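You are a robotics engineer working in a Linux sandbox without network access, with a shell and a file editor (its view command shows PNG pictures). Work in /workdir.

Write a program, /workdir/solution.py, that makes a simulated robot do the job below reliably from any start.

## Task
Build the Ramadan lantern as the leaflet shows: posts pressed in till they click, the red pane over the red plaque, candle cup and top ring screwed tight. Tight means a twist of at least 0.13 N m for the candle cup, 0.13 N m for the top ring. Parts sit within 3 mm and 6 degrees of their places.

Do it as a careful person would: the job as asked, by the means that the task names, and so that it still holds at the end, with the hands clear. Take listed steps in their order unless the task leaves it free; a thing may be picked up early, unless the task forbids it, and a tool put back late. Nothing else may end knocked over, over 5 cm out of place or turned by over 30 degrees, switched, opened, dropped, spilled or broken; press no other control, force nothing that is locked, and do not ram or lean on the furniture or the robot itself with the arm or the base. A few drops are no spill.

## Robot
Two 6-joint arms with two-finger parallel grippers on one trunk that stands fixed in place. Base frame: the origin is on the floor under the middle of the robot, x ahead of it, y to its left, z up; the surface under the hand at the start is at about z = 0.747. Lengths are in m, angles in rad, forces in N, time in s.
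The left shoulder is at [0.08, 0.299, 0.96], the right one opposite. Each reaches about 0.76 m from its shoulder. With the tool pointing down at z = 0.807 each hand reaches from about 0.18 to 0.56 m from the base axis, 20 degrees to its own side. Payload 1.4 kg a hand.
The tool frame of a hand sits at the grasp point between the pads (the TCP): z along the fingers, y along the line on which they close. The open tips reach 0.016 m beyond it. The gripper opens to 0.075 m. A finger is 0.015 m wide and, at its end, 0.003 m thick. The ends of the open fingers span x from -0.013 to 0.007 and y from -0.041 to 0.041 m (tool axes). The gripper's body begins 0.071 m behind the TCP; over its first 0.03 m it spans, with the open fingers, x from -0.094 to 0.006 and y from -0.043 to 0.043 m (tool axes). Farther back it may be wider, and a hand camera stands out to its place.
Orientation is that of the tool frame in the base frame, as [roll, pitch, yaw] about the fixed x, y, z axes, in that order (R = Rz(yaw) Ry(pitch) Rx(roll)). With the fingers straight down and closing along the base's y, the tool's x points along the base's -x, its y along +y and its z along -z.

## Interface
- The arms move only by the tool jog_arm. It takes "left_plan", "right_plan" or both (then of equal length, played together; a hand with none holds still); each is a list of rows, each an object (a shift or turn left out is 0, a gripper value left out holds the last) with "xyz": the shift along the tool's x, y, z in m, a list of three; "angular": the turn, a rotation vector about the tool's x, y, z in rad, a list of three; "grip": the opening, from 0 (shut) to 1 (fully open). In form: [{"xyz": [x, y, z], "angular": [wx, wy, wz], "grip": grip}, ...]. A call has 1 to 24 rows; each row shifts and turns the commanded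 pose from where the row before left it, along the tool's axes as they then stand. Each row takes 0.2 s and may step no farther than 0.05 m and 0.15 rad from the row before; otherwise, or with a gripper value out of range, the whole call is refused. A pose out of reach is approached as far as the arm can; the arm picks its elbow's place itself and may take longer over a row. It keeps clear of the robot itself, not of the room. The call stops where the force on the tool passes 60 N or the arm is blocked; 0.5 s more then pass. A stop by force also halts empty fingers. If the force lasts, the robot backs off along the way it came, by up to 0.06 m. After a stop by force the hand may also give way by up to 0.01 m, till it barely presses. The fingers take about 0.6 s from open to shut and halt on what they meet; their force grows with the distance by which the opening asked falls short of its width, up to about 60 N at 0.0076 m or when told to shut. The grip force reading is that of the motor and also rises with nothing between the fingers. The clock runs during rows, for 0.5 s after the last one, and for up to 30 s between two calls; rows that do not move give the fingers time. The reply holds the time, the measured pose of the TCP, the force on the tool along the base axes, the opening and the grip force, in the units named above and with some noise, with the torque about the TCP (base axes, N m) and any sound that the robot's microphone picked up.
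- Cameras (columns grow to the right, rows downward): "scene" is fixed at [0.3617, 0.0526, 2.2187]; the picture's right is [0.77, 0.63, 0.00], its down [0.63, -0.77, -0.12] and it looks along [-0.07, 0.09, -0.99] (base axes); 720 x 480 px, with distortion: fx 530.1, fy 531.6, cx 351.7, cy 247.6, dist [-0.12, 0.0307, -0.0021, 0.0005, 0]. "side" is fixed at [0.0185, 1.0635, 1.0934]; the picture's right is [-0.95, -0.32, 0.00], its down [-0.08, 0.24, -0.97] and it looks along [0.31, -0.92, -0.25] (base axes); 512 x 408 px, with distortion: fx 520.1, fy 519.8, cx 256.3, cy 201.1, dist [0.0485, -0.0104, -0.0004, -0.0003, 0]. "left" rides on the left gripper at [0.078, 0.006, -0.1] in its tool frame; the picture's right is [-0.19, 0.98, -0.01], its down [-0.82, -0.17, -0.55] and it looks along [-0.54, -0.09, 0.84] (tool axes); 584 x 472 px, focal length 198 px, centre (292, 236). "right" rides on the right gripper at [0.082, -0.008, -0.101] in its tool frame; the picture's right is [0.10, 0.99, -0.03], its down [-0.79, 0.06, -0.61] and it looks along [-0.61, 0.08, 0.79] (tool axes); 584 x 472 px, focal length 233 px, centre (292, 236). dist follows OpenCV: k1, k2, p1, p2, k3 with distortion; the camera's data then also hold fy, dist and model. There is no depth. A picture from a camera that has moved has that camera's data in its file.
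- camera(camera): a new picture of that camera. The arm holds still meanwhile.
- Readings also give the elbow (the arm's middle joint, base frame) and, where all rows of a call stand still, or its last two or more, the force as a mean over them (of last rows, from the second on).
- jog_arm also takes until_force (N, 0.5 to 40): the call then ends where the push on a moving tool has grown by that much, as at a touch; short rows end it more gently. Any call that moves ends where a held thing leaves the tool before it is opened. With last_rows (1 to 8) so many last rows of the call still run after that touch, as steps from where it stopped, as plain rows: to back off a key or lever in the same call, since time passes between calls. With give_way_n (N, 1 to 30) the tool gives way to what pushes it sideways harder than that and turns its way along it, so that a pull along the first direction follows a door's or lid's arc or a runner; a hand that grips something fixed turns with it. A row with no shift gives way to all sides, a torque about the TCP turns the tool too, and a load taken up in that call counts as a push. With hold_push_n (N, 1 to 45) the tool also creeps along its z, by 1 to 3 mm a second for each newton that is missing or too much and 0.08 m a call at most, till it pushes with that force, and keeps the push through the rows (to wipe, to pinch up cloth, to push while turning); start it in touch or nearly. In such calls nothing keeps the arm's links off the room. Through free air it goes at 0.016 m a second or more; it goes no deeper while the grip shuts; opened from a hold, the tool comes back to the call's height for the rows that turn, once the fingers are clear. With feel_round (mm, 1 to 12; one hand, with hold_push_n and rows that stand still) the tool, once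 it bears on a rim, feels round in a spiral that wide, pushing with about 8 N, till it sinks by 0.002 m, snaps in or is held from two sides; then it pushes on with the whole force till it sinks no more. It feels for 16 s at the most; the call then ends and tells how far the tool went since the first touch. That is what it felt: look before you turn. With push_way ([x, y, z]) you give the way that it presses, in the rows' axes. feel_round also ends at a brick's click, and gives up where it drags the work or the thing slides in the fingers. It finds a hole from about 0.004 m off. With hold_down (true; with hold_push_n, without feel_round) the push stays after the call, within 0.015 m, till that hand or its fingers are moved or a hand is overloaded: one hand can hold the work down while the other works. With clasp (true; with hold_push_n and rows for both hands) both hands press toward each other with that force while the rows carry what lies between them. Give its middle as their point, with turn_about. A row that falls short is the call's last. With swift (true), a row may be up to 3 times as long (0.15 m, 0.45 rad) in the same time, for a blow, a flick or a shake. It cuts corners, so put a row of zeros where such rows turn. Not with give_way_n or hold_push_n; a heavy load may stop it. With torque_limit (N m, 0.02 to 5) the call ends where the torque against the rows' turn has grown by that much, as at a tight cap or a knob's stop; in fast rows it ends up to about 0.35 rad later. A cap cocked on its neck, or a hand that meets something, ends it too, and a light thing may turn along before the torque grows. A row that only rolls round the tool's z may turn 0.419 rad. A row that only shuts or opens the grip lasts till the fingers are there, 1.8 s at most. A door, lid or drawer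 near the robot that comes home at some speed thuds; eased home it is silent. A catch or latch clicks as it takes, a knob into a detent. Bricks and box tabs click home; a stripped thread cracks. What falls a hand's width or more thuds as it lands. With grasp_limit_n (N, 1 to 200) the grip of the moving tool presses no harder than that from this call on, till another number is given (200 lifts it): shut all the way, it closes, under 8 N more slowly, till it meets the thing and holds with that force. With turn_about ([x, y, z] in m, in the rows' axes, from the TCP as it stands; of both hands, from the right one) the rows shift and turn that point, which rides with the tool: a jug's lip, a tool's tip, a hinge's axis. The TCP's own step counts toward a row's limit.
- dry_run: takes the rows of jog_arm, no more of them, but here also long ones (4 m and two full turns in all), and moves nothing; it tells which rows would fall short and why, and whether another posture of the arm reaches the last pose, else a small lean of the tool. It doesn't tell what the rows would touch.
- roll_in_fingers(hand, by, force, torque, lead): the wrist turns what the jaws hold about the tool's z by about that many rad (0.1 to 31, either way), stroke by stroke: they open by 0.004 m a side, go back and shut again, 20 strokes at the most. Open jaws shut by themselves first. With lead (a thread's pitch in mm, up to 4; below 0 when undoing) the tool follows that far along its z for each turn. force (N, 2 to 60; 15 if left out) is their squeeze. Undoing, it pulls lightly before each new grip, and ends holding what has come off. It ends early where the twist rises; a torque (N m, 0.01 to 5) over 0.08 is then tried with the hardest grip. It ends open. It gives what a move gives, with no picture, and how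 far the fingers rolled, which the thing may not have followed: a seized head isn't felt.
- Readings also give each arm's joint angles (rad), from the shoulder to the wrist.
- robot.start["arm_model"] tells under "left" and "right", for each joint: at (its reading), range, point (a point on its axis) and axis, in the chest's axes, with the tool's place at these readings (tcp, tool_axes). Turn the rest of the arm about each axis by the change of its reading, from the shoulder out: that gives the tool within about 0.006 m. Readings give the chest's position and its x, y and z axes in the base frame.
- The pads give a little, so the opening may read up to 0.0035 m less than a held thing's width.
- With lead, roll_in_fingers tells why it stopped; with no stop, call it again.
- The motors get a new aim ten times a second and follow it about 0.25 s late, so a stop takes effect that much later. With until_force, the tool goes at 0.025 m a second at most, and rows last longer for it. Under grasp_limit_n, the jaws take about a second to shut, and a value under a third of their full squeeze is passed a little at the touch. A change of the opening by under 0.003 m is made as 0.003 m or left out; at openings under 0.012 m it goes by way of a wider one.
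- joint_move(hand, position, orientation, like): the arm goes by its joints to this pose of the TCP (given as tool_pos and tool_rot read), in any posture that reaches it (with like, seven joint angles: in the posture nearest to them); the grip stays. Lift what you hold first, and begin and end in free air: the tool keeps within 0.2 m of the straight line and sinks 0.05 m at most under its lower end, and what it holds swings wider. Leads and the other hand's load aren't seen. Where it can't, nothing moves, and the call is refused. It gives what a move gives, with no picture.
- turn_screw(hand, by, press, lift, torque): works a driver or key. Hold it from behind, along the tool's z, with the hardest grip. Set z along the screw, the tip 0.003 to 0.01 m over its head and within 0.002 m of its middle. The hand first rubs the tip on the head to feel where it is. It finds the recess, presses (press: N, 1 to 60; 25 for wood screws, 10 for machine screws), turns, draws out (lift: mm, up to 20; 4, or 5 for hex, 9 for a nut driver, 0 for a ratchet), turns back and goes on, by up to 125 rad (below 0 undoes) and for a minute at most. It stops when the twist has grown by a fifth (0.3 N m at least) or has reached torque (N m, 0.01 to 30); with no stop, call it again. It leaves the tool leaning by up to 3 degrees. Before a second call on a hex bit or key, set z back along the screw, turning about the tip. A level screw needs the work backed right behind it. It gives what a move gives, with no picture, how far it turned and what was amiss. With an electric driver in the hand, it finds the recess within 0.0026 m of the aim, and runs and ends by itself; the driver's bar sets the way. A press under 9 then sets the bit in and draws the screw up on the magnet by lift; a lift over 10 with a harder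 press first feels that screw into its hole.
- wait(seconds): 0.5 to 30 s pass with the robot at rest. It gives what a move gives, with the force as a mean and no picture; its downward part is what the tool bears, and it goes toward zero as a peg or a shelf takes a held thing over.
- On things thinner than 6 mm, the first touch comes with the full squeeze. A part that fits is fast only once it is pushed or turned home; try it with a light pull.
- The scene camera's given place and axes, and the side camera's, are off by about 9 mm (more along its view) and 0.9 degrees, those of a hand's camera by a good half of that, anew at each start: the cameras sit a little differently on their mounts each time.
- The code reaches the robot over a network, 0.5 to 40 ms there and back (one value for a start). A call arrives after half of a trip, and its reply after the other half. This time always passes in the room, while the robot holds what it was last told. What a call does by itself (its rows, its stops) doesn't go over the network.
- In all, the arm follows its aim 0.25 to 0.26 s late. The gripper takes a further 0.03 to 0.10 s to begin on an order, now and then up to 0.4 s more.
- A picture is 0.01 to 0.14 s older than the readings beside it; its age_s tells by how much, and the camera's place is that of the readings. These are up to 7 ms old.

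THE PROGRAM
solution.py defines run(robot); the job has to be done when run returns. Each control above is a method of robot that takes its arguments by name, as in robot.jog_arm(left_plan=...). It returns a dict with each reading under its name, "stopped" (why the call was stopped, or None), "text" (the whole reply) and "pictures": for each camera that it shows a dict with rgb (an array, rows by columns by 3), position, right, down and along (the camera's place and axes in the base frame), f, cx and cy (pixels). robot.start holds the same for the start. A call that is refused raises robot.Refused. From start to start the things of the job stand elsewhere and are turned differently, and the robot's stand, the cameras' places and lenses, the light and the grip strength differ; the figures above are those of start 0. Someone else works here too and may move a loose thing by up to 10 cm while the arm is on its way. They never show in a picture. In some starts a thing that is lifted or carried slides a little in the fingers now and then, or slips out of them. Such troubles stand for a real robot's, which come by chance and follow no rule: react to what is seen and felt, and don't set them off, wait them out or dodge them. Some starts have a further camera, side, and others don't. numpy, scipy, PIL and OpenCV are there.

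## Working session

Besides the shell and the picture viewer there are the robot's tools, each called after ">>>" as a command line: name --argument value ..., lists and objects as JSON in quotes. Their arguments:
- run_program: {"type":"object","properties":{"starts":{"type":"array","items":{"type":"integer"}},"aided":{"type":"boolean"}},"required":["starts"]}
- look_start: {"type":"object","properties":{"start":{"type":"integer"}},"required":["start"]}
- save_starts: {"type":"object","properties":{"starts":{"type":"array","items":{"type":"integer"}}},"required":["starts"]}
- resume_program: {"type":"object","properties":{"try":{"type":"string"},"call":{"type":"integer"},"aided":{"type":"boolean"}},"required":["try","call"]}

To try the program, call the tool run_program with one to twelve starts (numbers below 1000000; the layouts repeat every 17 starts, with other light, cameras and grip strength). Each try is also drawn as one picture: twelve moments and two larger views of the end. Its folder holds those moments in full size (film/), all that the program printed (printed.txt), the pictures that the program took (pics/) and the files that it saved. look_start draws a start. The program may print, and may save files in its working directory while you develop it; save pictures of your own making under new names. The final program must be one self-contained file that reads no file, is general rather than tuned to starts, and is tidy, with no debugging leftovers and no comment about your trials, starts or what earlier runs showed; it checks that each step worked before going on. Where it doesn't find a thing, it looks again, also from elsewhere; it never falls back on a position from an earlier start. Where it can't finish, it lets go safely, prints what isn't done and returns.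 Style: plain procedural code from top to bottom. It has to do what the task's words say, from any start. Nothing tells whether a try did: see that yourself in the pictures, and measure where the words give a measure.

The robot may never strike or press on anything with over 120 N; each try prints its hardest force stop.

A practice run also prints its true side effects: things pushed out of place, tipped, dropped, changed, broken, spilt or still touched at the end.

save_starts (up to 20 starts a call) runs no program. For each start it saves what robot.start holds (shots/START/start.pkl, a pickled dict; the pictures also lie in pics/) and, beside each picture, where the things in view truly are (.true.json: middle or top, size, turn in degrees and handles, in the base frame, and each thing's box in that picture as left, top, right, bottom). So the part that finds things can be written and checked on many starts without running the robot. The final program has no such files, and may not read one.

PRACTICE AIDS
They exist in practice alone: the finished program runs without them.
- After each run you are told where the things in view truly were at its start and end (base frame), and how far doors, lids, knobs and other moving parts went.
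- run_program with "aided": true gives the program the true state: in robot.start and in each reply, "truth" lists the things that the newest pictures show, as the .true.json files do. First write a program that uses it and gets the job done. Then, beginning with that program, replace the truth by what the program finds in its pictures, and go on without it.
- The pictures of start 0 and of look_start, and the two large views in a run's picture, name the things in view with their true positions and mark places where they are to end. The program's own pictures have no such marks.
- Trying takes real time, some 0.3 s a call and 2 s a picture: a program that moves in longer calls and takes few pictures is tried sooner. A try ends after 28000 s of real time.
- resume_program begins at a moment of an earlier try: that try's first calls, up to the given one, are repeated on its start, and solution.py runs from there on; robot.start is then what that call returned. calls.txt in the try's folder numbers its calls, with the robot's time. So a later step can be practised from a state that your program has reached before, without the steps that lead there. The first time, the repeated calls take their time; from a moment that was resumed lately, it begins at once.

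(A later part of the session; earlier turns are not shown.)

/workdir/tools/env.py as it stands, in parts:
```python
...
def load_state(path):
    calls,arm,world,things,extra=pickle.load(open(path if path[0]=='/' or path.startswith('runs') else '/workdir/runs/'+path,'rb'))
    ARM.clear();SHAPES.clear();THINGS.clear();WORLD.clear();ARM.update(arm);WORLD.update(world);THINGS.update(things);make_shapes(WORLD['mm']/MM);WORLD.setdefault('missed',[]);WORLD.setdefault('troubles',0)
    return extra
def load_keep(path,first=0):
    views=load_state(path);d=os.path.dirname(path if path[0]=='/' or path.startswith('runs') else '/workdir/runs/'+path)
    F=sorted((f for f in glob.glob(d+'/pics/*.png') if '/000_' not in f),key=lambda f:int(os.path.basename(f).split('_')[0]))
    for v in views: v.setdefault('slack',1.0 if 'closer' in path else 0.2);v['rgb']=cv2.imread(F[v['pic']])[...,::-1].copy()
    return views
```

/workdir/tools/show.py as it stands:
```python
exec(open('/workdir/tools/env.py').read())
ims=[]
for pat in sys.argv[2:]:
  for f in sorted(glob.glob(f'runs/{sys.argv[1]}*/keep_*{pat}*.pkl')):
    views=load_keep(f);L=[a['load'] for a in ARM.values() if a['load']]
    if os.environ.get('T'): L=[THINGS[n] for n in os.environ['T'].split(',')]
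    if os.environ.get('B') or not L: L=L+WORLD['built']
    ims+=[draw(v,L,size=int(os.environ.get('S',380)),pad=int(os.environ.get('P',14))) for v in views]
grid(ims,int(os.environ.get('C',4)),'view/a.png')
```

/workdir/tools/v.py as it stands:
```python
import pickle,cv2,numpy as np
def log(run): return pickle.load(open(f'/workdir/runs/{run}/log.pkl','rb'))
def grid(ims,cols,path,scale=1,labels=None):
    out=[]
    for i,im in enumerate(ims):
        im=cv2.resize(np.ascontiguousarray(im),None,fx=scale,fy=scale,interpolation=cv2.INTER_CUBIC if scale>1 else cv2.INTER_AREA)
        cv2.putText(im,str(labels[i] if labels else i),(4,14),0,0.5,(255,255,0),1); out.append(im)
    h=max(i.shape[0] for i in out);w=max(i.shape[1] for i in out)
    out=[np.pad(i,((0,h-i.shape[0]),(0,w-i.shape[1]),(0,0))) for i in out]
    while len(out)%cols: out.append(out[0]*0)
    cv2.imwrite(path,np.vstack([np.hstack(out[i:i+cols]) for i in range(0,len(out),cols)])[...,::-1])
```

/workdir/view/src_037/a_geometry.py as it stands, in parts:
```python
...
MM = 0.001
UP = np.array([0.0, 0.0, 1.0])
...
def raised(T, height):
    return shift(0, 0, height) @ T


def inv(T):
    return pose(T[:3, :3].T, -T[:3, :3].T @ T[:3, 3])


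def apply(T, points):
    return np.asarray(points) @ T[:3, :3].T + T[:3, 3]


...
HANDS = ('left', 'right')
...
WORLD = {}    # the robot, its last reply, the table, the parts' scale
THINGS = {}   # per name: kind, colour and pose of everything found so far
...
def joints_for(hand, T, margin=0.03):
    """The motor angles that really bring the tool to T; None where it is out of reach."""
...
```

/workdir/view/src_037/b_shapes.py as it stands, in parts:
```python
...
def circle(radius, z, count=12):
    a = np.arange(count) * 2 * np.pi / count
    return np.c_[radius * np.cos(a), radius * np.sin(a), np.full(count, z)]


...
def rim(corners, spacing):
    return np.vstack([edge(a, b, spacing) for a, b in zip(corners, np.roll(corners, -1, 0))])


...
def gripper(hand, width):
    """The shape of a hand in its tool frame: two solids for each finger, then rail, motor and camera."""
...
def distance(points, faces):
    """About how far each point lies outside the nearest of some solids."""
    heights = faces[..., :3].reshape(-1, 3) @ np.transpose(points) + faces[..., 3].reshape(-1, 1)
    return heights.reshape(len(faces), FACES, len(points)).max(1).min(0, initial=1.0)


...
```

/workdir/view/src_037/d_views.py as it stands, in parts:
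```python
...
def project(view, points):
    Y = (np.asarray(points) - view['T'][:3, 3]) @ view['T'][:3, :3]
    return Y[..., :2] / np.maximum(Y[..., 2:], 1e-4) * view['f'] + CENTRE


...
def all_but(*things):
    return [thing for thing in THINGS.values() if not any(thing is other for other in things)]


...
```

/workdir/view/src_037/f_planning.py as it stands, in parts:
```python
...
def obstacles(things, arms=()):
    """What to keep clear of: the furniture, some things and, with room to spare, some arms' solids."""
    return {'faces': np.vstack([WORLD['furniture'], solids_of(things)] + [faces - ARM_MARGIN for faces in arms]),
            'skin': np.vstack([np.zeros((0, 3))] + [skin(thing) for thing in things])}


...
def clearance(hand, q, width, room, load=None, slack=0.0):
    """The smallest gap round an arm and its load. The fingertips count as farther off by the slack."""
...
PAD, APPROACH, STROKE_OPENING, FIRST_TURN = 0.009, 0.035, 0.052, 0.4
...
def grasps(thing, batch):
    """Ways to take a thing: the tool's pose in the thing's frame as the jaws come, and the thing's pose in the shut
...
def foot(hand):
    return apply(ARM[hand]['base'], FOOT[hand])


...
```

```bash
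cd /workdir && cut -c1-260 runs/037_start79/log.txt | grep -v "   lantern\|   held\|stroke \|on stud\|TRUE" | sed -n '/== candle/,$p' | head -70; for k in post roof red; do grep -h "closer $k" runs/03[5-7]*/log.txt | sed 's/post [1-4]/post/' | awk '{print $4}' | sort -n | head -14 | tr '\n' ' '; echo; done; grep -h "closer \(green\|blue\|yellow\)" runs/03[5-7]*/log.txt | awk '{print $4}' | sort -n | head -8 | tr '\n' ' '; grep -h "gripped" runs/03[5-7]*/log.txt | awk '{print $3, $NF}' | sort | uniq -c
```

```text
#347 == candle: sim 539s real 1045s cpu 125s pics 82
#357 closer post 3 1.168 [-2.04 -2.46  4.28] [ 0.3  -0.1  11.62]
#357 option 0.158 left 25.0 [ 0.  0. 90.]
#360 pregrasp 1.128 0.3 [-0.29 -0.02 -0.59]
#366 gripped 0.017 F [-1.36 -0.65  0.46] M [0.04, -0.03, 0.0] w 0.016
#373 == overpost 3: sim 593s real 1131s cpu 135s pics 87
#379    at [-1.69  0.07  3.8 ]
#385    tap [-0.31 -0.3  -3.88] F [-0.5  1.3 -0.4] M [0.02, 0.04, -0.01] w 0.016
#387    seen [-0.45 -0.26 -4.  ]
#388    down [-0.43 -0.13  2.54] F [-0.2  0.3  0.1] M [0.02, -0.01, 0.0] w 0.016
#389    press 6 F [ 0.9 -1.2  8.5] M [0.1, 0.06, 0.01] w 0.016
#390    >> {'heard': 'snap'}
#390    press 11 F [ 1.1 -0.9 13.3] M [0.53, 0.66, -0.08] w 0.016
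#395 seated post 3 1.047 [-0.55 -0.01  0.86] [0.11 0.07 0.44]
#395 == post 3: sim 610s real 1168s cpu 138s pics 95
#406 closer post 4 0.989 [-0.23  1.43  2.22] [ 0.36 -0.42 49.62]
#406 option 0.145 left 15.0 [ 0.  0. 90.]
#409 pregrasp 1.003 0.3 [ 0.43 -1.77 -0.14]
#414 gripped 0.017 F [ 0.11 -0.39  0.66] M [-0.09, 0.03, 0.01] w 0.016
#419 == overpost 4: sim 659s real 1238s cpu 147s pics 100
#425    at [0.17 0.98 4.65]
#431      home [-0.38 -0.49  0.05] [2.0, -1.5, -1.9]
#433    tap [ 0.72  0.69 -3.8 ] F [-1.2 -0.7 -0.3] M [0.03, 0.02, 0.01] w 0.016
#435    seen [-0.1  -0.29 -3.72]
#436    down [0.37 0.3  1.82] F [-4.5  4.   2.2] M [0.05, 0.0, 0.03] w 0.016
#437    press 6 F [-4.1  2.4  8.8] M [0.02, 0.0, 0.03] w 0.016
#438    press 11 F [-1.8  1.9 13.9] M [0.02, -0.03, 0.01] w 0.016
#439    press 17 F [ 1.   0.2 22. ] M [0.02, 0.13, -0.01] w 0.016
#440    >> {'heard': 'snap'}
#440    press 24 F [-1.7  3.2 24.8] M [-0.58, -0.57, -0.02] w 0.016
#445 seated post 4 1.096 [-0.11  0.36  0.3 ] [-0.1   0.15 -0.24]
#445 == post 4: sim 679s real 1284s cpu 150s pics 108
#455 closer post 1 1.136 [-4.9  -2.15  2.29] [-0.02 -0.24 -9.1 ]
#455 option 0.171 left 15.0 [ 0.  0. 90.]
#458 pregrasp 1.132 0.3 [-0.72  0.3   0.14]
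#464 gripped 0.017 F [-0.32  0.16 -0.04] M [-0.03, 0.03, 0.01] w 0.016
#469 == overpost 1: sim 726s real 1358s cpu 160s pics 113
#477    at [-0.07  0.37  4.88]
#483      home [-0.54 -0.27  0.63] [-1.7, 3.8, -0.7]
#485    tap [-1.15  0.12 -5.38] F [-0.8  1.3  0.8] M [0.05, 0.03, 0.05] w 0.016
#487    seen [-0.07  1.1  -4.73]
#488    down [-0.54  0.7   1.44] F [-3.2  3.   8.2] M [0.04, 0.08, 0.06] w 0.016
#489    press 6 F [-1.6  1.7 13.5] M [0.05, 0.07, 0.0] w 0.016
#490    press 11 F [-0.6  1.3 17.7] M [0.09, 0.04, -0.05] w 0.016
#491    >> {'heard': 'snap'}
#491    press 17 F [-3.   4.5 19.6] M [-0.85, -0.67, -0.09] w 0.016
#496 seated post 1 0.955 [-0.81 -0.12  0.7 ] [ 0.33  0.27 -0.2 ]
#496 == post 1: sim 748s real 1415s cpu 165s pics 121
#506 closer post 2 1.175 [1.24 0.56 0.33] [-0.03 -0.14 -0.11]
#506 option 0.178 left 15.0 [ 0.  0. 90.]
#509 pregrasp 1.126 0.3 [-1.17  1.48 -0.25]
#516 gripped 0.017 F [1.15 0.62 1.69] M [-0.06, 0.04, 0.05] w 0.016
#519    >> {'stopped': 'stopped in row 6 (left hand): the held thing left the tool; the commanded pose is now the measured one', 'heard': 'thud', 'stopped in row 6 (left hand)': 'the held thing left the tool; the commanded pose is now the measured one'}
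Trouble: the post 2 has slipped out.
#519 == trouble519: sim 792s real 1486s cpu 172s pics 125
#526 closer post 2 0.257 [-9.31 15.76  3.1 ] [  6.77   3.87 129.92]
#539    try post 2 [312.85  96.28 820.98] 0.36 0.154
#539    try post 2 [430.67 420.4  762.75] 0.908 0.3
#545 closer post 2 1.035 [108.87 -63.83   6.26] [  6.53  38.27 171.9 ]
Trouble: no hand can take the post 2.
#545 == trouble545: sim 848s real 1601s cpu 203s pics 137
#552 closer post 2 0.871 [2.68 4.48 0.82] [ 1.35 -1.45 -0.64]
Trouble: no hand can take the post 2.
#552 == trouble552: sim 885s real 1674s cpu 228s pics 140
#558 closer post 2 1.156 [-3.5  -4.36 -1.13] [-0.62  1.3   1.08]
Trouble: no hand can take the post 2.
#558 == trouble558: sim 922s real 1734s cpu 251s pics 143
#564 closer post 2 1.074 [ 0.25 -0.73  0.97] [ 1.74 -1.34  0.1 ]
Trouble: no hand can take the post 2.
#564 == trouble564: sim 955s real 1791s cpu 277s pics 146
0.105 0.257 0.282 0.304 0.396 0.619 0.621 0.629 0.745 0.775 0.854 0.858 0.86 0.871 
0.85 0.853 0.879 0.904 0.906 0.95 0.958 0.961 0.97 0.979 0.981 0.987 0.995 1.006 
0.974 0.991 0.998 1.003 1.019 1.023 1.028 1.029 1.036 1.038 1.038 1.058 1.101 1.104 
0.23 0.311 0.791 0.817 0.847 0.867 0.905 0.926     109 0.003 0.002
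     16 0.003 0.003
      1 0.006 0.007
     21 0.015 0.014
     15 0.015 0.015
     38 0.016 0.015
     17 0.016 0.016
      1 0.016 0.018
      1 0.016 0.023
     28 0.017 0.016
      4 0.021 0.019
     15 0.021 0.02
      2 0.021 0.021
      1 0.022 0.018
     18 0.022 0.021
      4 0.022 0.022
      1 0.023 0.02
      5 0.023 0.021
     19 0.023 0.022
      7 0.03 0.029
      3 0.031 0.03
      2 0.032 0.03
      6 0.032 0.031
      1 0.033 0.031
     12 0.033 0.032
      3 0.039 0.038
      2 0.04 0.038
      4 0.04 0.039
      1 0.041 0.039
      4 0.042 0.041
      2 0.043 0.041
      8 0.043 0.042
      1 0.044 0.042
```

View /workdir/runs/037_start79/film.png

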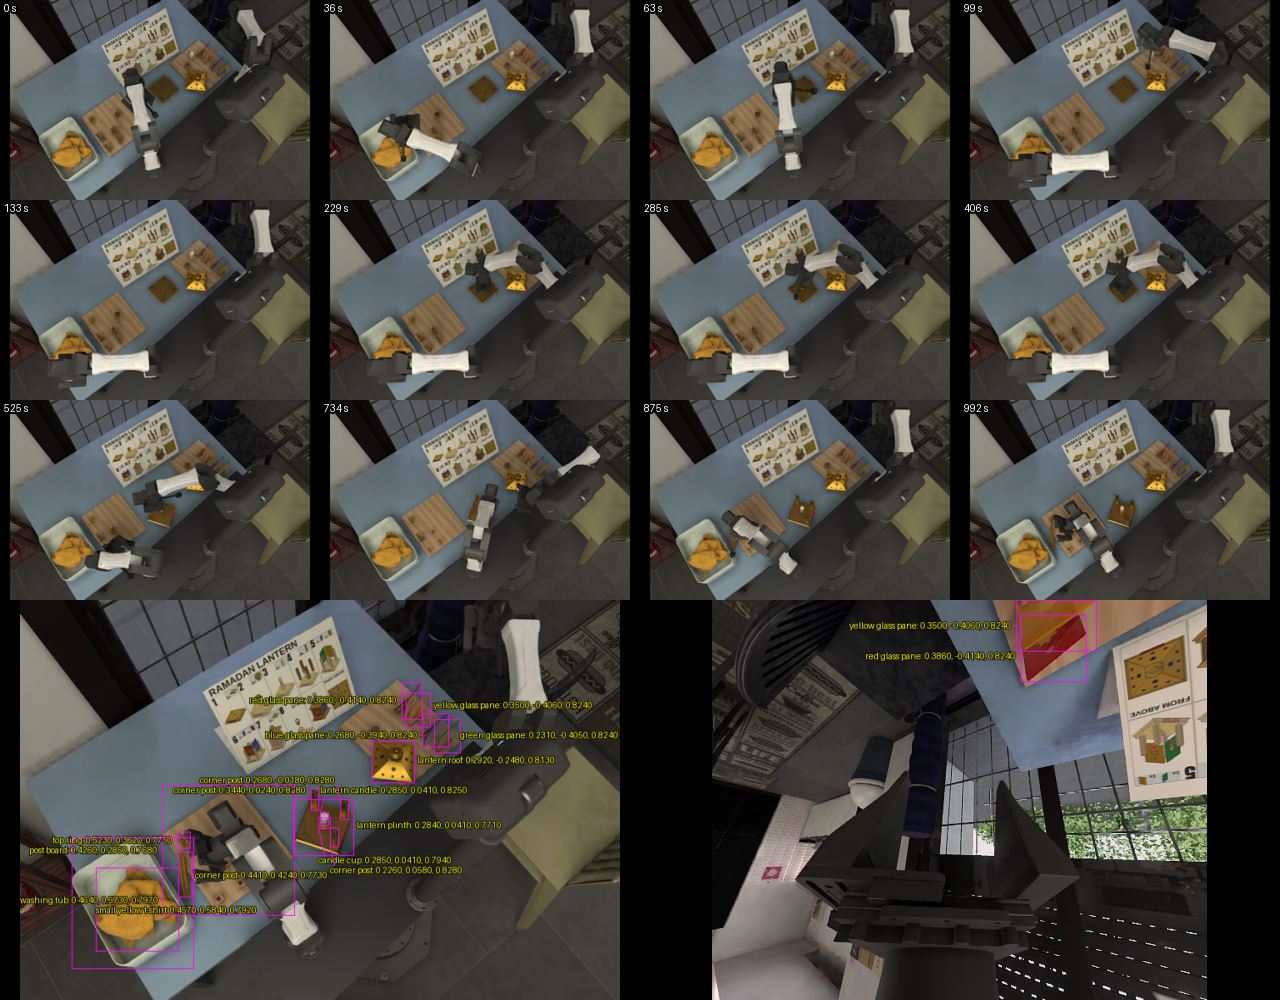

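```bash
cd /workdir && T="post 2" S=330 C=3 P=60 python3 tools/show.py 037_start79 0545 0558; cat > /tmp/q1.py <<'E'
exec(open('/workdir/tools/env.py').read())
load_state('037_start79/state_trouble558.pkl')
th=THINGS['post 2'];print(th['T'],WORLD['table'])
from collections import Counter
room=obstacles(all_but(th));C=Counter()
for batch in range(3):
  for option in grasps(th,batch):
    T=th['T']@option['at']
    if not (T[2,2]<-0.1): C['up']+=1;continue
    C[('level',round(abs(T[2,1]),1))]+=1
    for hand in HANDS:
        q=[joints_for(hand,raised(T,h)) for h in (0,APPROACH)]
        if any(x is None for x in q): continue
        C['reach',hand]+=1
        gap=min(clearance(hand,x,option['opening'],room,slack=0.01) for x in q)
        C['gap',round(abs(T[2,1]),1),min(round(gap*200)*5,10)]+=1
for k in sorted(C,key=str):print(k,C[k])
E
python3 /tmp/q1.py
```

```text
[[-0.54  0.03 -0.84  0.48]
 [-0.8   0.3   0.52  0.39]
 [ 0.27  0.95 -0.13  0.77]
 [ 0.    0.    0.    1.  ]] 0.7416704549168326
('gap', np.float64(0.3), -10) 7
('gap', np.float64(0.3), -15) 8
('gap', np.float64(0.3), -20) 5
('gap', np.float64(0.3), -25) 18
('gap', np.float64(0.3), -30) 116
('gap', np.float64(0.3), -35) 131
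('gap', np.float64(0.3), -40) 145
('gap', np.float64(0.3), -45) 134
('gap', np.float64(0.3), -50) 270
('gap', np.float64(0.3), -55) 353
('gap', np.float64(0.3), -60) 35
('gap', np.float64(0.3), -65) 41
('gap', np.float64(0.3), -70) 37
('gap', np.float64(0.3), -75) 27
('gap', np.float64(0.3), -80) 19
('gap', np.float64(0.3), -85) 13
('gap', np.float64(1.0), -10) 4
('gap', np.float64(1.0), -15) 7
('gap', np.float64(1.0), -20) 9
('level', np.float64(0.3)) 1794
('level', np.float64(1.0)) 1209
('reach', 'left') 1379
up 5149
```

View /workdir/view/a.png

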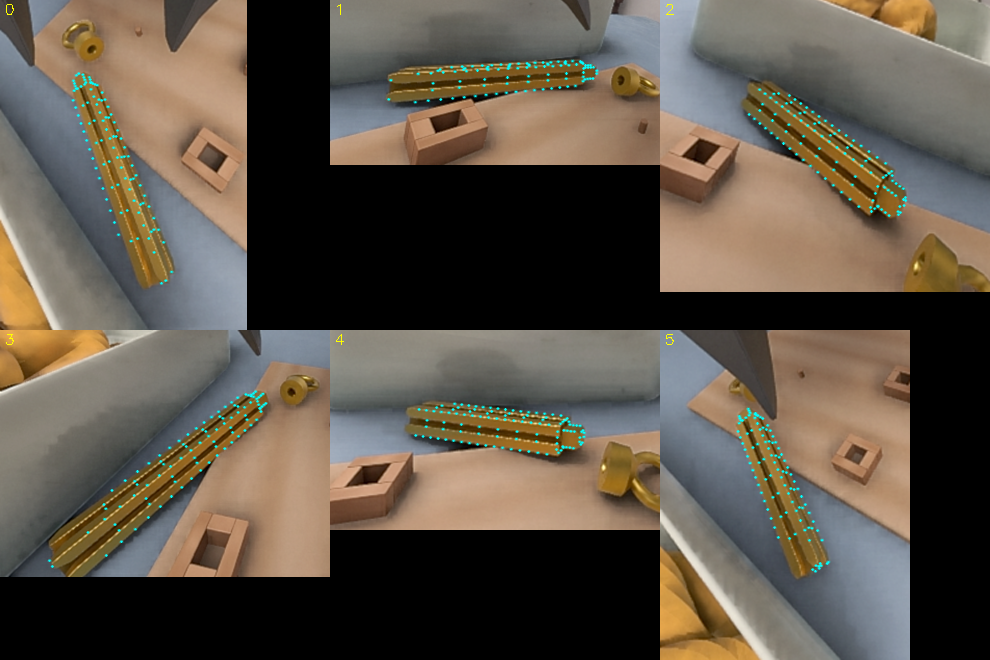

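```bash
cd /workdir && cat > /tmp/q1.py <<'E'
exec(open('/workdir/tools/env.py').read())
load_state('037_start79/state_trouble558.pkl')
th=THINGS['post 2'];print(th['T'],WORLD['table'],foot('left'))
F=WORLD['furniture'];print(len(F))
for z in (0,20,35,65,90,106): print(z,[round(distance([apply(th['T'],z*MM*UP)],F[k:k+1])[0]*1000) for k in range(4,len(F))])
rows=[]
for batch in range(3):
  for option in grasps(th,batch):
    T=th['T']@option['at']
    if not (T[2,2]<-0.1 and abs(T[2,1])<0.5): continue
    hand='left'
    q=[joints_for(hand,raised(T,h)) for h in (0,APPROACH)]
    if any(x is None for x in q): continue
    S=gripper(hand,option['opening'])
    g=[[round(distance(apply(T,S[p]),F[k:k+1]).min()*1000) for k in range(4,len(F))]+[round((apply(T,S[p])[:,2].min()-WORLD['table'])*1000)] for p in ('fingers','body')]
    rows.append((min(min(g[0])+10,min(g[1])),g,(apply(option['at'],PAD*UP)*1000).round().tolist(),T[:3,2].round(2).tolist(),T[:3,0].round(2).tolist(),round(clearance(hand,q[0],option['opening'],obstacles(all_but(th)),slack=0.01)*1000)))
for r in sorted(rows,key=lambda r:-r[0])[:25]:print(r)
v=load_keep('037_start79/keep_0539_searchpost2.pkl')
ims=[]
for view in v:
    im=view['rgb'].copy()
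    for k in range(4,len(F)):
        from scipy.spatial import HalfspaceIntersection
        from scipy.optimize import linprog
        A=np.unique(F[k].round(6),axis=0);r=linprog([0,0,0,-1],A_ub=np.c_[A[:,:3],np.ones(len(A))],b_ub=-A[:,3],bounds=[(None,None)]*4)
        P=HalfspaceIntersection(A,r.x[:3]).intersections;P=P[np.argsort(-P[:,2])[:4]];c=P.mean(0);P=P[np.argsort(np.arctan2(*(P-c)[:,:2].T))]
        M=rim(P*1000,4)[:,:3]/1000;ok=apply(inv(view['T']),M)[:,2]>0.02
        for p in project(view,M[ok]): 
            if abs(p).max()<2000: cv2.circle(im,tuple(p.round().astype(int)),1,(0,255,255),-1)
    ims.append(cv2.resize(im,None,fx=0.7,fy=0.7,interpolation=cv2.INTER_AREA)[::-1,::-1])
grid(ims,3,'view/a.png')
E
python3 /tmp/q1.py
```

```text
[[-0.54  0.03 -0.84  0.48]
 [-0.8   0.3   0.52  0.39]
 [ 0.27  0.95 -0.13  0.77]
 [ 0.    0.    0.    1.  ]] 0.7416704549168326 [0.06 0.3  0.95]
7
0 [17, 607, 50]
20 [15, 617, 42]
35 [12, 625, 35]
65 [14, 640, 22]
90 [25, 653, 12]
106 [33, 661, 5]
(-10, [[9, 597, -3, 11], [39, 577, -10, 45]], [0.0, 2.0, 36.0], [0.1, -0.38, -0.92], [-0.84, 0.47, -0.28], -10)
(-11, [[11, 594, -5, 13], [40, 572, -11, 48]], [0.0, 4.0, 37.0], [0.05, -0.35, -0.94], [-0.84, 0.49, -0.22], -11)
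(-11, [[10, 598, -4, 14], [40, 578, -11, 48]], [0.0, 5.0, 37.0], [0.09, -0.37, -0.92], [-0.84, 0.47, -0.27], -11)
(-11, [[10, 599, -4, 14], [40, 579, -11, 47]], [0.0, 5.0, 37.0], [0.11, -0.38, -0.92], [-0.84, 0.46, -0.3], -11)
(-11, [[11, 594, -5, 14], [40, 572, -11, 48]], [0.0, 5.0, 37.0], [0.04, -0.34, -0.94], [-0.84, 0.49, -0.22], -11)
(-12, [[10, 596, -4, 11], [39, 576, -12, 45]], [-0.0, 2.0, 36.0], [0.1, -0.37, -0.92], [-0.84, 0.47, -0.28], -12)
(-12, [[10, 595, -4, 11], [40, 574, -12, 45]], [0.0, 2.0, 36.0], [0.09, -0.37, -0.93], [-0.84, 0.48, -0.27], -12)
(-13, [[11, 599, -5, 13], [41, 581, -13, 47]], [-0.0, 5.0, 37.0], [0.14, -0.4, -0.91], [-0.83, 0.45, -0.33], -13)
(-13, [[10, 602, -5, 13], [41, 584, -13, 46]], [0.0, 5.0, 37.0], [0.18, -0.42, -0.89], [-0.82, 0.43, -0.37], -13)
(-14, [[9, 604, -5, 12], [38, 589, -14, 43]], [0.0, 4.0, 37.0], [0.24, -0.45, -0.86], [-0.81, 0.4, -0.44], -14)
(-14, [[11, 602, -6, 13], [40, 585, -14, 45]], [0.0, 5.0, 38.0], [0.2, -0.43, -0.88], [-0.82, 0.42, -0.39], -14)
(-15, [[10, 599, -6, 10], [38, 582, -15, 43]], [0.0, 2.0, 37.0], [0.18, -0.42, -0.89], [-0.82, 0.43, -0.37], -15)
(-15, [[12, 601, -7, 13], [40, 586, -15, 45]], [0.0, 5.0, 38.0], [0.21, -0.43, -0.88], [-0.82, 0.41, -0.4], -15)
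(-16, [[12, 596, -6, 11], [40, 577, -16, 45]], [-0.0, 3.0, 37.0], [0.12, -0.39, -0.91], [-0.83, 0.46, -0.31], -16)
(-16, [[10, 600, -6, 10], [37, 583, -16, 42]], [0.0, 2.0, 37.0], [0.2, -0.43, -0.88], [-0.82, 0.42, -0.39], -16)
(-20, [[10, 600, -7, 9], [37, 584, -20, 42]], [0.0, 2.0, 37.0], [0.22, -0.44, -0.87], [-0.81, 0.41, -0.41], -20)
(-21, [[11, 606, -7, 12], [37, 593, -21, 42]], [0.0, 4.0, 38.0], [0.29, -0.47, -0.83], [-0.79, 0.37, -0.49], -21)
(-21, [[10, 606, -6, 12], [37, 594, -21, 42]], [0.0, 4.0, 38.0], [0.29, -0.47, -0.83], [-0.79, 0.37, -0.49], -21)
(-21, [[8, 613, -16, 10], [41, 584, -21, 45]], [0.0, 5.0, 68.0], [0.07, -0.36, -0.93], [-0.84, 0.48, -0.24], -21)
(-22, [[8, 612, -18, 10], [43, 591, -22, 44]], [0.0, 5.0, 68.0], [0.07, -0.36, -0.93], [-0.84, 0.48, -0.25], -22)
(-23, [[8, 614, -18, 9], [44, 595, -23, 43]], [0.0, 5.0, 68.0], [0.12, -0.39, -0.91], [-0.83, 0.46, -0.3], -23)
(-23, [[8, 611, -18, 9], [44, 589, -23, 43]], [0.0, 4.0, 68.0], [0.06, -0.36, -0.93], [-0.84, 0.48, -0.24], -23)
(-23, [[8, 610, -19, 7], [44, 588, -23, 42]], [-0.0, 4.0, 68.0], [0.06, -0.35, -0.93], [-0.84, 0.49, -0.24], -23)
(-23, [[6, 612, -16, 8], [41, 590, -23, 43]], [0.0, 3.0, 67.0], [0.06, -0.35, -0.93], [-0.84, 0.49, -0.24], -23)
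(-24, [[6, 610, -17, 7], [43, 587, -24, 42]], [0.0, 3.0, 67.0], [0.05, -0.35, -0.94], [-0.84, 0.49, -0.23], -24)
```

View /workdir/view/a.png

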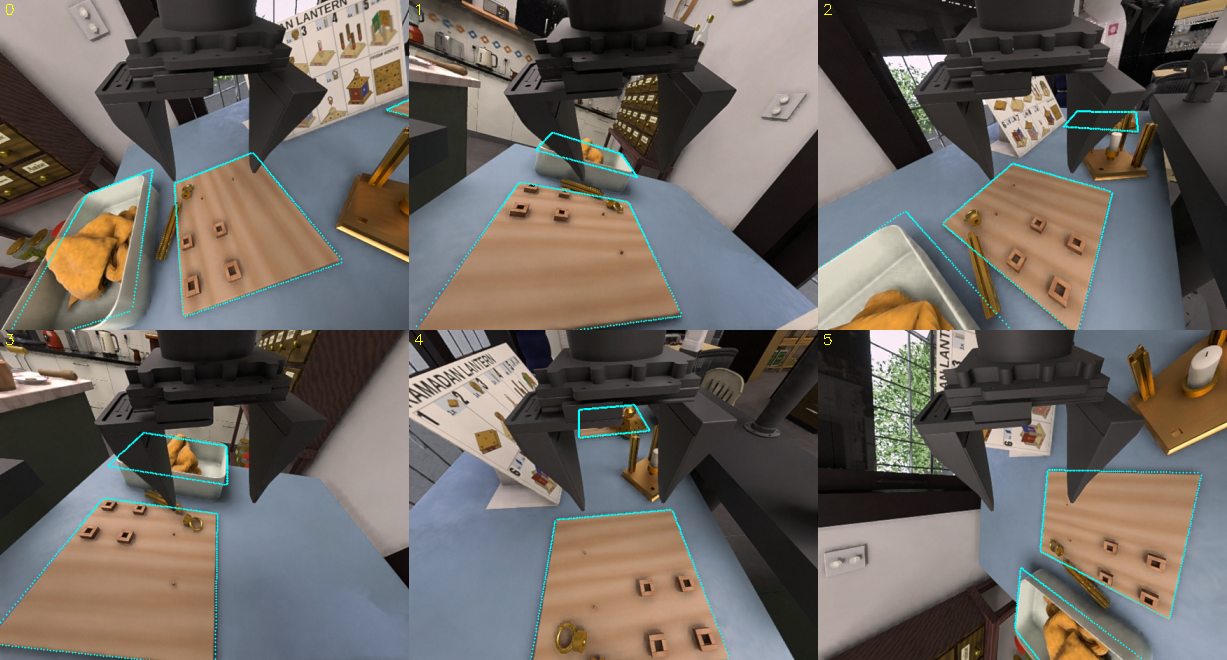

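```bash
cd /workdir && python3 - <<'E'
import cv2,glob,numpy as np
F=sorted(glob.glob('runs/037_start79/film/*.png'));a=cv2.imread(F[0],0).astype(np.float32);print(a.shape)
s=a.shape[1]/310
x0,x1,y0,y1=int(45*s),int(85*s),int(160*s),int(190*s)
for f in F:
    b=cv2.imread(f,0).astype(np.float32);print(f[-12:],np.round(cv2.phaseCorrelate(a[y0:y1,x0:x1],b[y0:y1,x0:x1])[0],2))
E
for s in 64 65 67 68 69 70 88; do echo "=== $s"; grep -v "   lantern\|TRUE" runs/037_start$s/log.txt | grep -B4 -A3 "^Trouble" | cut -c1-200; done
```

```text
(400, 640)
lm/00_0s.png [0. 0.]
m/01_36s.png [-0.13 -0.11]
m/02_63s.png [-0.14 -0.12]
m/03_99s.png [-0.27  0.91]
/04_133s.png [-0.26  0.97]
/05_229s.png [-0.61  0.43]
/06_285s.png [-0.57  0.41]
/07_406s.png [-0.58  0.42]
/08_525s.png [-0.17 -0.08]
/09_734s.png [-0.22 -0.11]
/10_875s.png [0.14 0.07]
/11_992s.png [-0.    0.14]
=== 64
#900      home [-0.33 -0.55  0.26] [0.1, -0.5, -1.6]
#902    tap [ 1.05  0.26 -3.21] F [ 0.4 -0.5  1.4] M [0.0, 0.02, 0.01] w 0.019
#904    held 0 0.845 [-0.11  0.32  0.28] [-0.01  0.03 -0.38]
#904    seen [-0.46  0.16 -3.05]
Trouble: the left hand can't reach that far.
#904 == trouble904: sim 1318s real 2468s cpu 308s pics 236
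#916 seated ring 1.035 [-1.14 -0.49  4.63] [ -0.32   0.1  102.1 ]
#916 strokes left 3.2 0.25
=== 65
#384 pregrasp 1.093 0.3 [-0.07 -0.83  0.45]
#388 gripped 0.015 F [-0.25  0.16  0.49] M [-0.01, 0.03, 0.03] w 0.014
#395 == overpost 3: sim 591s real 1112s cpu 113s pics 91
#397    held 1 0.899 [  0.48  -1.48 -32.02] [-0.4  -0.24 -0.05]
Trouble: the post 3 has slid in the jaws.
#397 == trouble397: sim 591s real 1123s cpu 117s pics 93
#402 == overpost 3: sim 607s real 1154s cpu 120s pics 94
#404    held 1 0.931 [-0.1  -0.06  0.78] [ 0.62 -0.01 -0.02]
--
#1020    on stud 0.681 [0.   0.   0.49] [0.03 0.02 5.39]
#1031 stroke left 3.142 [0.06, 0.04, 0.07, 0.1, 0.07, 0.09, 0.11, 0.12, 0.07] 0.03 [-3.0, 1.5, 6.4]
#1036    on stud 0.734 [ 0.    0.   -0.13] [0.04 0.03 5.58]
#1048    >> {'stopped': 'stopped in row 4 (left hand): the held thing left the tool; the commanded pose is now the measured one', 'stopped in row 4 (left hand)': 'the held thing left the tool; the com
Trouble: stopped in row 4 (left hand): the held thing left the tool; the commanded pose is now the measured one.
#1048 == trouble1048: sim 1562s real 2852s cpu 272s pics 230
#1060 seated ring 1.076 [-0.08  0.16  0.43] [ -0.56   0.32 147.67]
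#1060 strokes left 3.6 0.25
#1068    on stud 0.68 [-0.    0.   -0.56] [-0.01  0.   -1.55]
#1084    >> {'stopped': 'stopped in row 4 (left hand): the held thing left the tool; the commanded pose is now the measured one', 'stopped in row 4 (left hand)': 'the held thing left the tool; the com
Trouble: stopped in row 4 (left hand): the held thing left the tool; the commanded pose is now the measured one.
#1084 == trouble1084: sim 1614s real 2929s cpu 281s pics 235
#1095 seated ring 0.892 [0.07 0.11 1.19] [ -0.13  -0.68 148.51]
#1095 strokes left 3.6 0.25
=== 67
#94 option 0.119 left 15.0 [ 0.  0. 23.]
#97 pregrasp 1.07 0.3 [ 0.31 -0.87 -0.12]
#102 gripped 0.033 F [-1.38  0.18  0.25] M [0.03, -0.02, 0.02] w 0.032
#104    >> {'stopped': 'stopped in row 9 (left hand): the held thing left the tool; the commanded pose is now the measured one', 'heard': 'thud', 'stopped in row 9 (left hand)': 'the held thing left t
Trouble: the cup has slipped out.
#104 == trouble104: sim 191s real 559s cpu 88s pics 46
#111 closer cup 0.386 [ 14.13 -18.31  -7.63] [  0.17   0.39 -43.7 ]
#124    try cup [379.11 261.05 753.5 ] 0.629 0.3
=== 68
#310 gripped 0.021 F [0.03 0.29 0.79] M [0.0, -0.01, 0.02] w 0.02
#316 == overcandle: sim 485s real 939s cpu 108s pics 73
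#318    held 1 0.852 [-0.35  0.07  0.95] [-0.02  0.33 -5.96]
#319    >> {'right hand out of reach, approached as far as the arm can': 'row 3 (row 3: the arm would meet the other arm; short by 0.004 m and 0.017 rad)'}
Trouble: out of reach.
#319 == trouble319: sim 488s real 944s cpu 109s pics 75
#324 == overcandle: sim 500s real 963s cpu 110s pics 76
#326    held 1 0.828 [ 0.31 -0.19 -0.35] [-0.04 -0.12  0.  ]
=== 69
#904 option 2.839 left 82.0 [0.06 1.91 6.27]
#908 pregrasp 0.914 0.297 [-0.63 -1.24  0.44]
#914 gripped 0.023 F [ 0.01 -0.43  3.28] M [0.01, -0.05, 0.06] w 0.022
#916 putdown [0.38 0.22 0.76] [-0.2  -0.33 -0.92]
Trouble: no good grip on the ring is found.
#926 == trouble926: sim 1454s real 2760s cpu 348s pics 219
#936 closer ring 0.967 [ 2.66  4.15 -0.87] [-3.01 -4.8   0.88]
#936 option 2.688 left 75.0 [-0.16  1.86  6.5 ]
--
#1143    on stud 0.701 [-0.    0.    0.68] [0.01 0.01 1.07]
#1155 stroke left 3.142 [0.08, 0.11, 0.05, 0.03, 0.07, 0.06, 0.08, 0.08, 0.09] 0.034 [-1.0, -0.7, 9.7]
#1160    on stud 0.73 [-0.    0.    0.31] [0.01 0.01 1.11]
#1174    >> {'stopped': 'stopped in row 1 (left hand): the held thing left the tool; the commanded pose is now the measured one', 'stopped in row 1 (left hand)': 'the held thing left the tool; the com
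Trouble: stopped in row 1 (left hand): the held thing left the tool; the commanded pose is now the measured one.
#1174 == trouble1174: sim 1827s real 3371s cpu 414s pics 247
#1183 seated ring 0.895 [-0.37  0.73  1.92] [-0.6   0.29 81.88]
#1183 strokes left 3.2 0.25
=== 70
#766    held 0 0.787 [-0.19  0.2  -0.66] [ 0.1  -0.15 -0.16]
#766    seen [ 1.45  0.36 -5.15]
#767    down [1.28 0.34 0.92] F [-0.1  1.8 -1. ] M [-0.02, 0.0, -0.03] w 0.041
#771 seated roof 0.758 [ 2.26  8.94 -1.79] [-5.08 -0.48  0.02]
Trouble: the roof doesn't seem to sit right.
#771 == trouble771: sim 1198s real 2246s cpu 277s pics 205
#779 seated roof 0.974 [ 1.46 -0.58 -0.35] [ -0.09   0.02 -89.99]
#779 == roof: sim 1217s real 2275s cpu 282s pics 208
=== 88
#88 == survey: sim 136s real 435s cpu 65s pics 42
#95 closer cup 1.149 [ 1.33 -0.17 -0.38] [-0.32 -0.32 -2.32]
#95 option 0.343 left 0.0 [ 0.  0. 23.]
#99 pregrasp 0.087 0.004 [ 5.55  2.63 -0.01]
Trouble: the cup is no longer there.
#99 == trouble99: sim 190s real 483s cpu 70s pics 46
#108 closer cup 0.125 [20.45  1.49  4.93] [-0.03 -0.15 39.96]
#121    try cup [321.22 506.43 765.3 ] 1.153 0.3
--
#420 pregrasp 0.968 0.3 [-2.54 -0.36 -0.39]
#427 gripped 0.016 F [-0.09 -0.23  1.36] M [-0.01, 0.0, 0.03] w 0.015
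#434 == overpost 1: sim 669s real 1193s cpu 113s pics 104
#436    held 1 0.894 [  0.07   4.32 -35.46] [ 6.65 -0.01  0.42]
Trouble: the post 1 has slid in the jaws.
#436 == trouble436: sim 669s real 1204s cpu 118s pics 106
#443 == overpost 1: sim 695s real 1244s cpu 122s pics 107
#445    held 1 0.91 [-0.22 -0.85 -0.11] [-0.31 -0.04 -0.17]
```

```bash
cd /workdir && for s in 65 69; do echo "=== $s"; sed -n '/== overring/,$p' runs/037_start$s/log.txt | grep "stroke\|Trouble\|on stud\|down by" | cut -c1-260; done; for d in runs/03[67]_start*; do echo "$(basename $d) $(sed -n '/== overring/,$p' $d/log.txt | grep "stroke " | tail -1 | cut -c1-220)"; done;  sed -n '/== roof/,/== overring/p' runs/037_start69/log.txt | cut -c1-160
```

```text
=== 65
#872 strokes left 3.6 0.25
#881    on stud 0.713 [0.   0.   4.56] [-0.    0.   -0.59]
#895 stroke left 3.361 [0.06, 0.04, 0.06, 0.05, 0.07, 0.11, 0.09, 0.13, 0.12, 0.07] 0.031 [-2.2, 2.3, 7.3]
#900    on stud 0.723 [0.   0.   4.06] [ 0.01 -0.01  2.29]
#912 stroke left 3.142 [0.05, 0.08, 0.05, 0.05, 0.09, 0.05, 0.08, 0.07, 0.08] 0.031 [-3.1, 1.9, 7.6]
#917    on stud 0.709 [0.   0.   3.58] [0.01 0.   2.17]
#929 stroke left 3.142 [0.07, 0.02, 0.05, 0.09, 0.09, 0.12, 0.11, 0.0, 0.1] 0.031 [-4.3, 1.7, 7.7]
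#934    on stud 0.73 [0.   0.   2.97] [0.01 0.01 2.98]
#947 stroke left 3.142 [0.08, 0.02, 0.08, 0.06, 0.09, 0.05, 0.06, 0.09, 0.05] 0.03 [-2.7, 2.4, 6.8]
#952    on stud 0.713 [0.   0.   2.37] [0.02 0.01 3.48]
#965 stroke left 3.142 [0.06, 0.08, 0.03, 0.1, 0.11, 0.13, 0.07, 0.08, 0.08, 0.1] 0.03 [-3.5, 2.2, 6.5]
#970    on stud 0.713 [0.   0.   1.92] [0.02 0.02 3.75]
#982 stroke left 3.142 [0.01, 0.04, 0.07, 0.06, 0.08, 0.12, 0.11, 0.05, 0.09] 0.03 [-3.6, 1.9, 4.3]
#987    on stud 0.71 [0.   0.   1.43] [0.03 0.02 4.4 ]
#998 stroke left 3.142 [0.07, 0.07, 0.06, 0.12, 0.09, 0.12, 0.06, 0.1, 0.09] 0.03 [-1.2, 0.9, 5.8]
#1003    on stud 0.708 [0.   0.   1.05] [0.01 0.02 5.33]
#1015 stroke left 3.142 [0.04, 0.04, 0.08, 0.07, 0.11, 0.11, 0.08, 0.08, 0.08] 0.03 [-0.6, -0.2, 5.8]
#1020    on stud 0.681 [0.   0.   0.49] [0.03 0.02 5.39]
#1031 stroke left 3.142 [0.06, 0.04, 0.07, 0.1, 0.07, 0.09, 0.11, 0.12, 0.07] 0.03 [-3.0, 1.5, 6.4]
#1036    on stud 0.734 [ 0.    0.   -0.13] [0.04 0.03 5.58]
Trouble: stopped in row 4 (left hand): the held thing left the tool; the commanded pose is now the measured one.
#1060 strokes left 3.6 0.25
#1068    on stud 0.68 [-0.    0.   -0.56] [-0.01  0.   -1.55]
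Trouble: stopped in row 4 (left hand): the held thing left the tool; the commanded pose is now the measured one.
#1095 strokes left 3.6 0.25
#1103    on stud 0.766 [-0.    0.   -0.12] [ 0.   -0.    0.36]
#1122 stroke left 2.095 [0.11, 0.2, 0.17, 0.17, 0.23, 0.2, 0.27, 0.25, 0.2, 0.15, 0.01, 0.1, 0.08, 0.1] 0.005 [-3.7, 0.0, 3.9]
#1127    on stud 0.407 [-0.    0.   -0.07] [-0.03  0.    9.39]
#1134 stroke left 3.142 [0.21, 0.24, 0.27, 0.49] 0.005 [1.0, -3.1, 26.0]
#1139 down by [-0.    0.   -0.73]
=== 69
#997 strokes left 3.2 0.25
#1006    on stud 0.681 [-0.   -0.    4.93] [0.01 0.   1.74]
#1020 stroke left 2.364 [0.01, 0.07, 0.08, 0.08, 0.01, 0.05, 0.04] 0.034 [-3.7, 2.3, 7.3]
#1025    on stud 0.688 [-0.   -0.    4.58] [0.   0.01 0.91]
#1037 stroke left 3.142 [0.04, 0.04, 0.03, 0.06, 0.05, 0.08, 0.02, 0.03, 0.03] 0.034 [0.8, -1.1, 10.3]
#1042    on stud 0.661 [-0.   -0.    4.01] [0.01 0.01 1.13]
#1054 stroke left 3.142 [0.04, 0.08, 0.1, 0.05, 0.08, 0.07, 0.09, 0.01, 0.04] 0.034 [0.8, -4.7, 12.7]
#1059    on stud 0.739 [-0.    0.    3.58] [0.   0.01 0.84]
#1071 stroke left 3.142 [0.04, 0.06, 0.08, 0.07, 0.06, 0.01, 0.05, -0.01, 0.03] 0.034 [-1.4, -0.5, 13.1]
#1076    on stud 0.697 [-0.    0.    2.89] [0.   0.01 1.09]
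#1088 stroke left 3.142 [0.05, 0.08, 0.05, 0.06, 0.09, 0.05, 0.03, 0.07, 0.03] 0.034 [1.5, -1.9, 11.4]
#1093    on stud 0.73 [-0.    0.    2.33] [0.01 0.01 1.51]
#1105 stroke left 3.142 [0.04, 0.04, 0.08, 0.07, 0.08, 0.07, 0.07, 0.04, 0.03] 0.034 [-2.0, 0.7, 9.2]
#1110    on stud 0.699 [-0.    0.    1.98] [0.01 0.01 1.02]
#1122 stroke left 3.142 [0.01, 0.08, 0.06, 0.06, 0.08, 0.08, 0.07, 0.1, 0.06] 0.034 [-1.2, -0.3, 10.3]
#1127    on stud 0.688 [-0.    0.    1.31] [0.01 0.01 1.13]
#1138 stroke left 3.142 [0.07, 0.06, 0.04, 0.04, 0.09, 0.06, 0.05, 0.01, 0.06] 0.034 [-4.6, 3.1, 3.8]
#1143    on stud 0.701 [-0.    0.    0.68] [0.01 0.01 1.07]
#1155 stroke left 3.142 [0.08, 0.11, 0.05, 0.03, 0.07, 0.06, 0.08, 0.08, 0.09] 0.034 [-1.0, -0.7, 9.7]
#1160    on stud 0.73 [-0.    0.    0.31] [0.01 0.01 1.11]
Trouble: stopped in row 1 (left hand): the held thing left the tool; the commanded pose is now the measured one.
#1183 strokes left 3.2 0.25
#1190    on stud 0.734 [-0.   -0.    0.08] [0.   0.   0.82]
#1198 stroke left 2.388 [0.1, 0.12, 0.18, 0.13, 0.34, 0.6] 0.034 [-1.0, -2.2, 23.8]
#1203 down by [-0.   -0.   -0.45]
036_start51 #1076 stroke left 3.142 [0.02, 0.05, 0.06, 0.2, 0.14, 0.21, 0.3, 0.66] 0.005 [-0.2, -4.2, 25.7]
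036_start52 #1449 stroke left 1.571 [0.14, 0.15, 0.15, 0.2, 0.17, 0.26, 0.52] 0.034 [1.1, -1.5, 28.8]
036_start53 #1262 stroke right 1.571 [0.21, 0.2, 0.24, 0.2, 0.22, 0.41] 0.005 [-0.6, -1.6, 25.5]
036_start55 #1229 stroke left 3.332 [0.02, 0.07, 0.2, 0.49] 0.005 [-1.5, -2.3, 22.6]
036_start56 #1088 stroke left 3.142 [0.05, 0.07, 0.07, 0.05, 0.11, 0.47, 0.94] 0.005 [-1.7, 0.4, 22.5]
036_start57 #1088 stroke left 3.142 [0.31, 0.57] 0.006 [-0.3, -1.1, 21.9]
036_start58 #1034 stroke left 1.571 [0.07, 0.05, 0.14, 0.08, 0.47, 0.49] 0.034 [-0.2, -1.3, 25.3]
036_start59 #1136 stroke left 1.571 [0.1, 0.19, 0.2, 0.46] 0.034 [-0.4, -1.7, 22.2]
036_start60 
036_start61 #1035 stroke left 1.571 [0.56] 0.005 [-0.1, -0.7, 7.9]
036_start62 #1244 stroke left 1.571 [0.06, 0.09, 0.2, 0.13, 0.47] 0.005 [-0.8, -1.7, 25.3]
036_start71 #1222 stroke left 3.142 [0.02, 0.04, 0.05, 0.07, 0.02, 0.06, 0.09, 0.52] 0.005 [-3.1, -1.8, 7.2]
037_start63 #1000 stroke left 3.142 [0.16, 0.17, 0.14, 0.93] 0.005 [2.1, -3.8, 14.9]
037_start64 #1062 stroke left 3.142 [0.67] 0.005 [0.3, -2.5, 10.6]
037_start65 #1134 stroke left 3.142 [0.21, 0.24, 0.27, 0.49] 0.005 [1.0, -3.1, 26.0]
037_start66 #1064 stroke left 3.142 [0.05, 0.07, 0.52, 0.86] 0.033 [-0.9, -4.0, 26.7]
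037_start67 #990 stroke left 3.142 [0.6] 0.005 [0.1, -2.3, 13.1]
037_start68 #995 stroke left 3.142 [0.06, 0.07, 0.06, 0.29, 0.17, 0.28, 0.34] 0.03 [-1.5, -1.8, 21.9]
037_start69 #1198 stroke left 2.388 [0.1, 0.12, 0.18, 0.13, 0.34, 0.6] 0.034 [-1.0, -2.2, 23.8]
037_start70 #1024 stroke right 1.571 [0.03, 0.13, 0.08, 0.61] 0.005 [-3.7, -2.3, 6.7]
037_start72 #1147 stroke left 3.142 [0.07, 0.09, 0.05, 0.06, 0.05, 0.06, 0.14, 0.14, 0.13, 0.41, 0.32] 0.031 [2.6, 0.7, 26.0]
037_start77 
037_start79 
037_start88 #1143 stroke left 3.142 [0.04, 0.05, -0.02, 0.04, 0.05, 0.05, 0.14, 0.12, 0.23, 0.35, 0.38] 0.005 [-2.4, 0.1, 23.2]
#815 == roof: sim 1170s real 2302s cpu 244s pics 203
#822 closer ring 1.033 [ 1.42 -0.3   0.14] [-0.34 -0.25  0.89]
#822 option 4.345 left 104.0 [-0.01  1.87  5.53]
#825 pregrasp 1.074 0.3 [-0.55 -0.14 -0.32]
#833 gripped 0.023 F [-1.37 -1.11 -0.11] M [-0.02, -0.02, 0.0] w 0.022
#835 putdown [0.48 0.21 0.76] [-0.02  0.   -1.  ]
#849 closer ring 1.082 [ 2.83  2.06 -0.88] [-1.8   4.78 -0.18]
#849 option 2.791 left 75.0 [0.2  1.85 6.5 ]
#853 pregrasp 0.815 0.213 [-1.42  0.85 -0.22]
#860 gripped 0.023 F [-0.13  0.02  2.37] M [-0.02, 0.02, 0.01] w 0.022
#862 putdown [0.26 0.27 0.77] [-0.12 -0.11 -0.99]
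#877 closer ring 1.036 [ 5.2   0.32 -0.79] [-20.45  10.67   0.16]
#877 option 3.623 left 75.0 [-0.17  1.86  6.5 ]
#880 pregrasp 0.945 0.23 [-1.08 -0.71 -0.51]
#886 gripped 0.023 F [0.8  0.11 0.94] M [-0.01, -0.06, 0.02] w 0.022
#888 putdown [0.28 0.27 0.77] [ 0.21 -0.45 -0.87]
#904 closer ring 0.959 [ 3.44  0.85 -5.02] [-3.46 14.84  3.03]
#904 option 2.839 left 82.0 [0.06 1.91 6.27]
#908 pregrasp 0.914 0.297 [-0.63 -1.24  0.44]
#914 gripped 0.023 F [ 0.01 -0.43  3.28] M [0.01, -0.05, 0.06] w 0.022
#916 putdown [0.38 0.22 0.76] [-0.2  -0.33 -0.92]
Trouble: no good grip on the ring is found.
#926 == trouble926: sim 1454s real 2760s cpu 348s pics 219
#936 closer ring 0.967 [ 2.66  4.15 -0.87] [-3.01 -4.8   0.88]
#936 option 2.688 left 75.0 [-0.16  1.86  6.5 ]
#939 pregrasp 0.892 0.229 [-2.11 -0.69 -0.79]
#945 gripped 0.023 F [-1.59 -0.07  1.63] M [-0.02, -0.06, 0.03] w 0.022
#947 putdown [0.28 0.27 0.77] [ 0.21 -0.45 -0.87]
#961 closer ring 0.975 [ 2.03  0.56 -4.38] [-2.12  8.36  4.71]
#961 option 3.323 left 60.0 [-0.14  1.67  6.97]
#964 pregrasp 0.964 0.292 [-0.42 -0.42  0.69]
#971 gripped 0.023 F [-0.98 -0.58  0.05] M [-0.07, 0.02, 0.04] w 0.022
#978 == overring: sim 1566s real 2920s cpu 377s pics 228
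```

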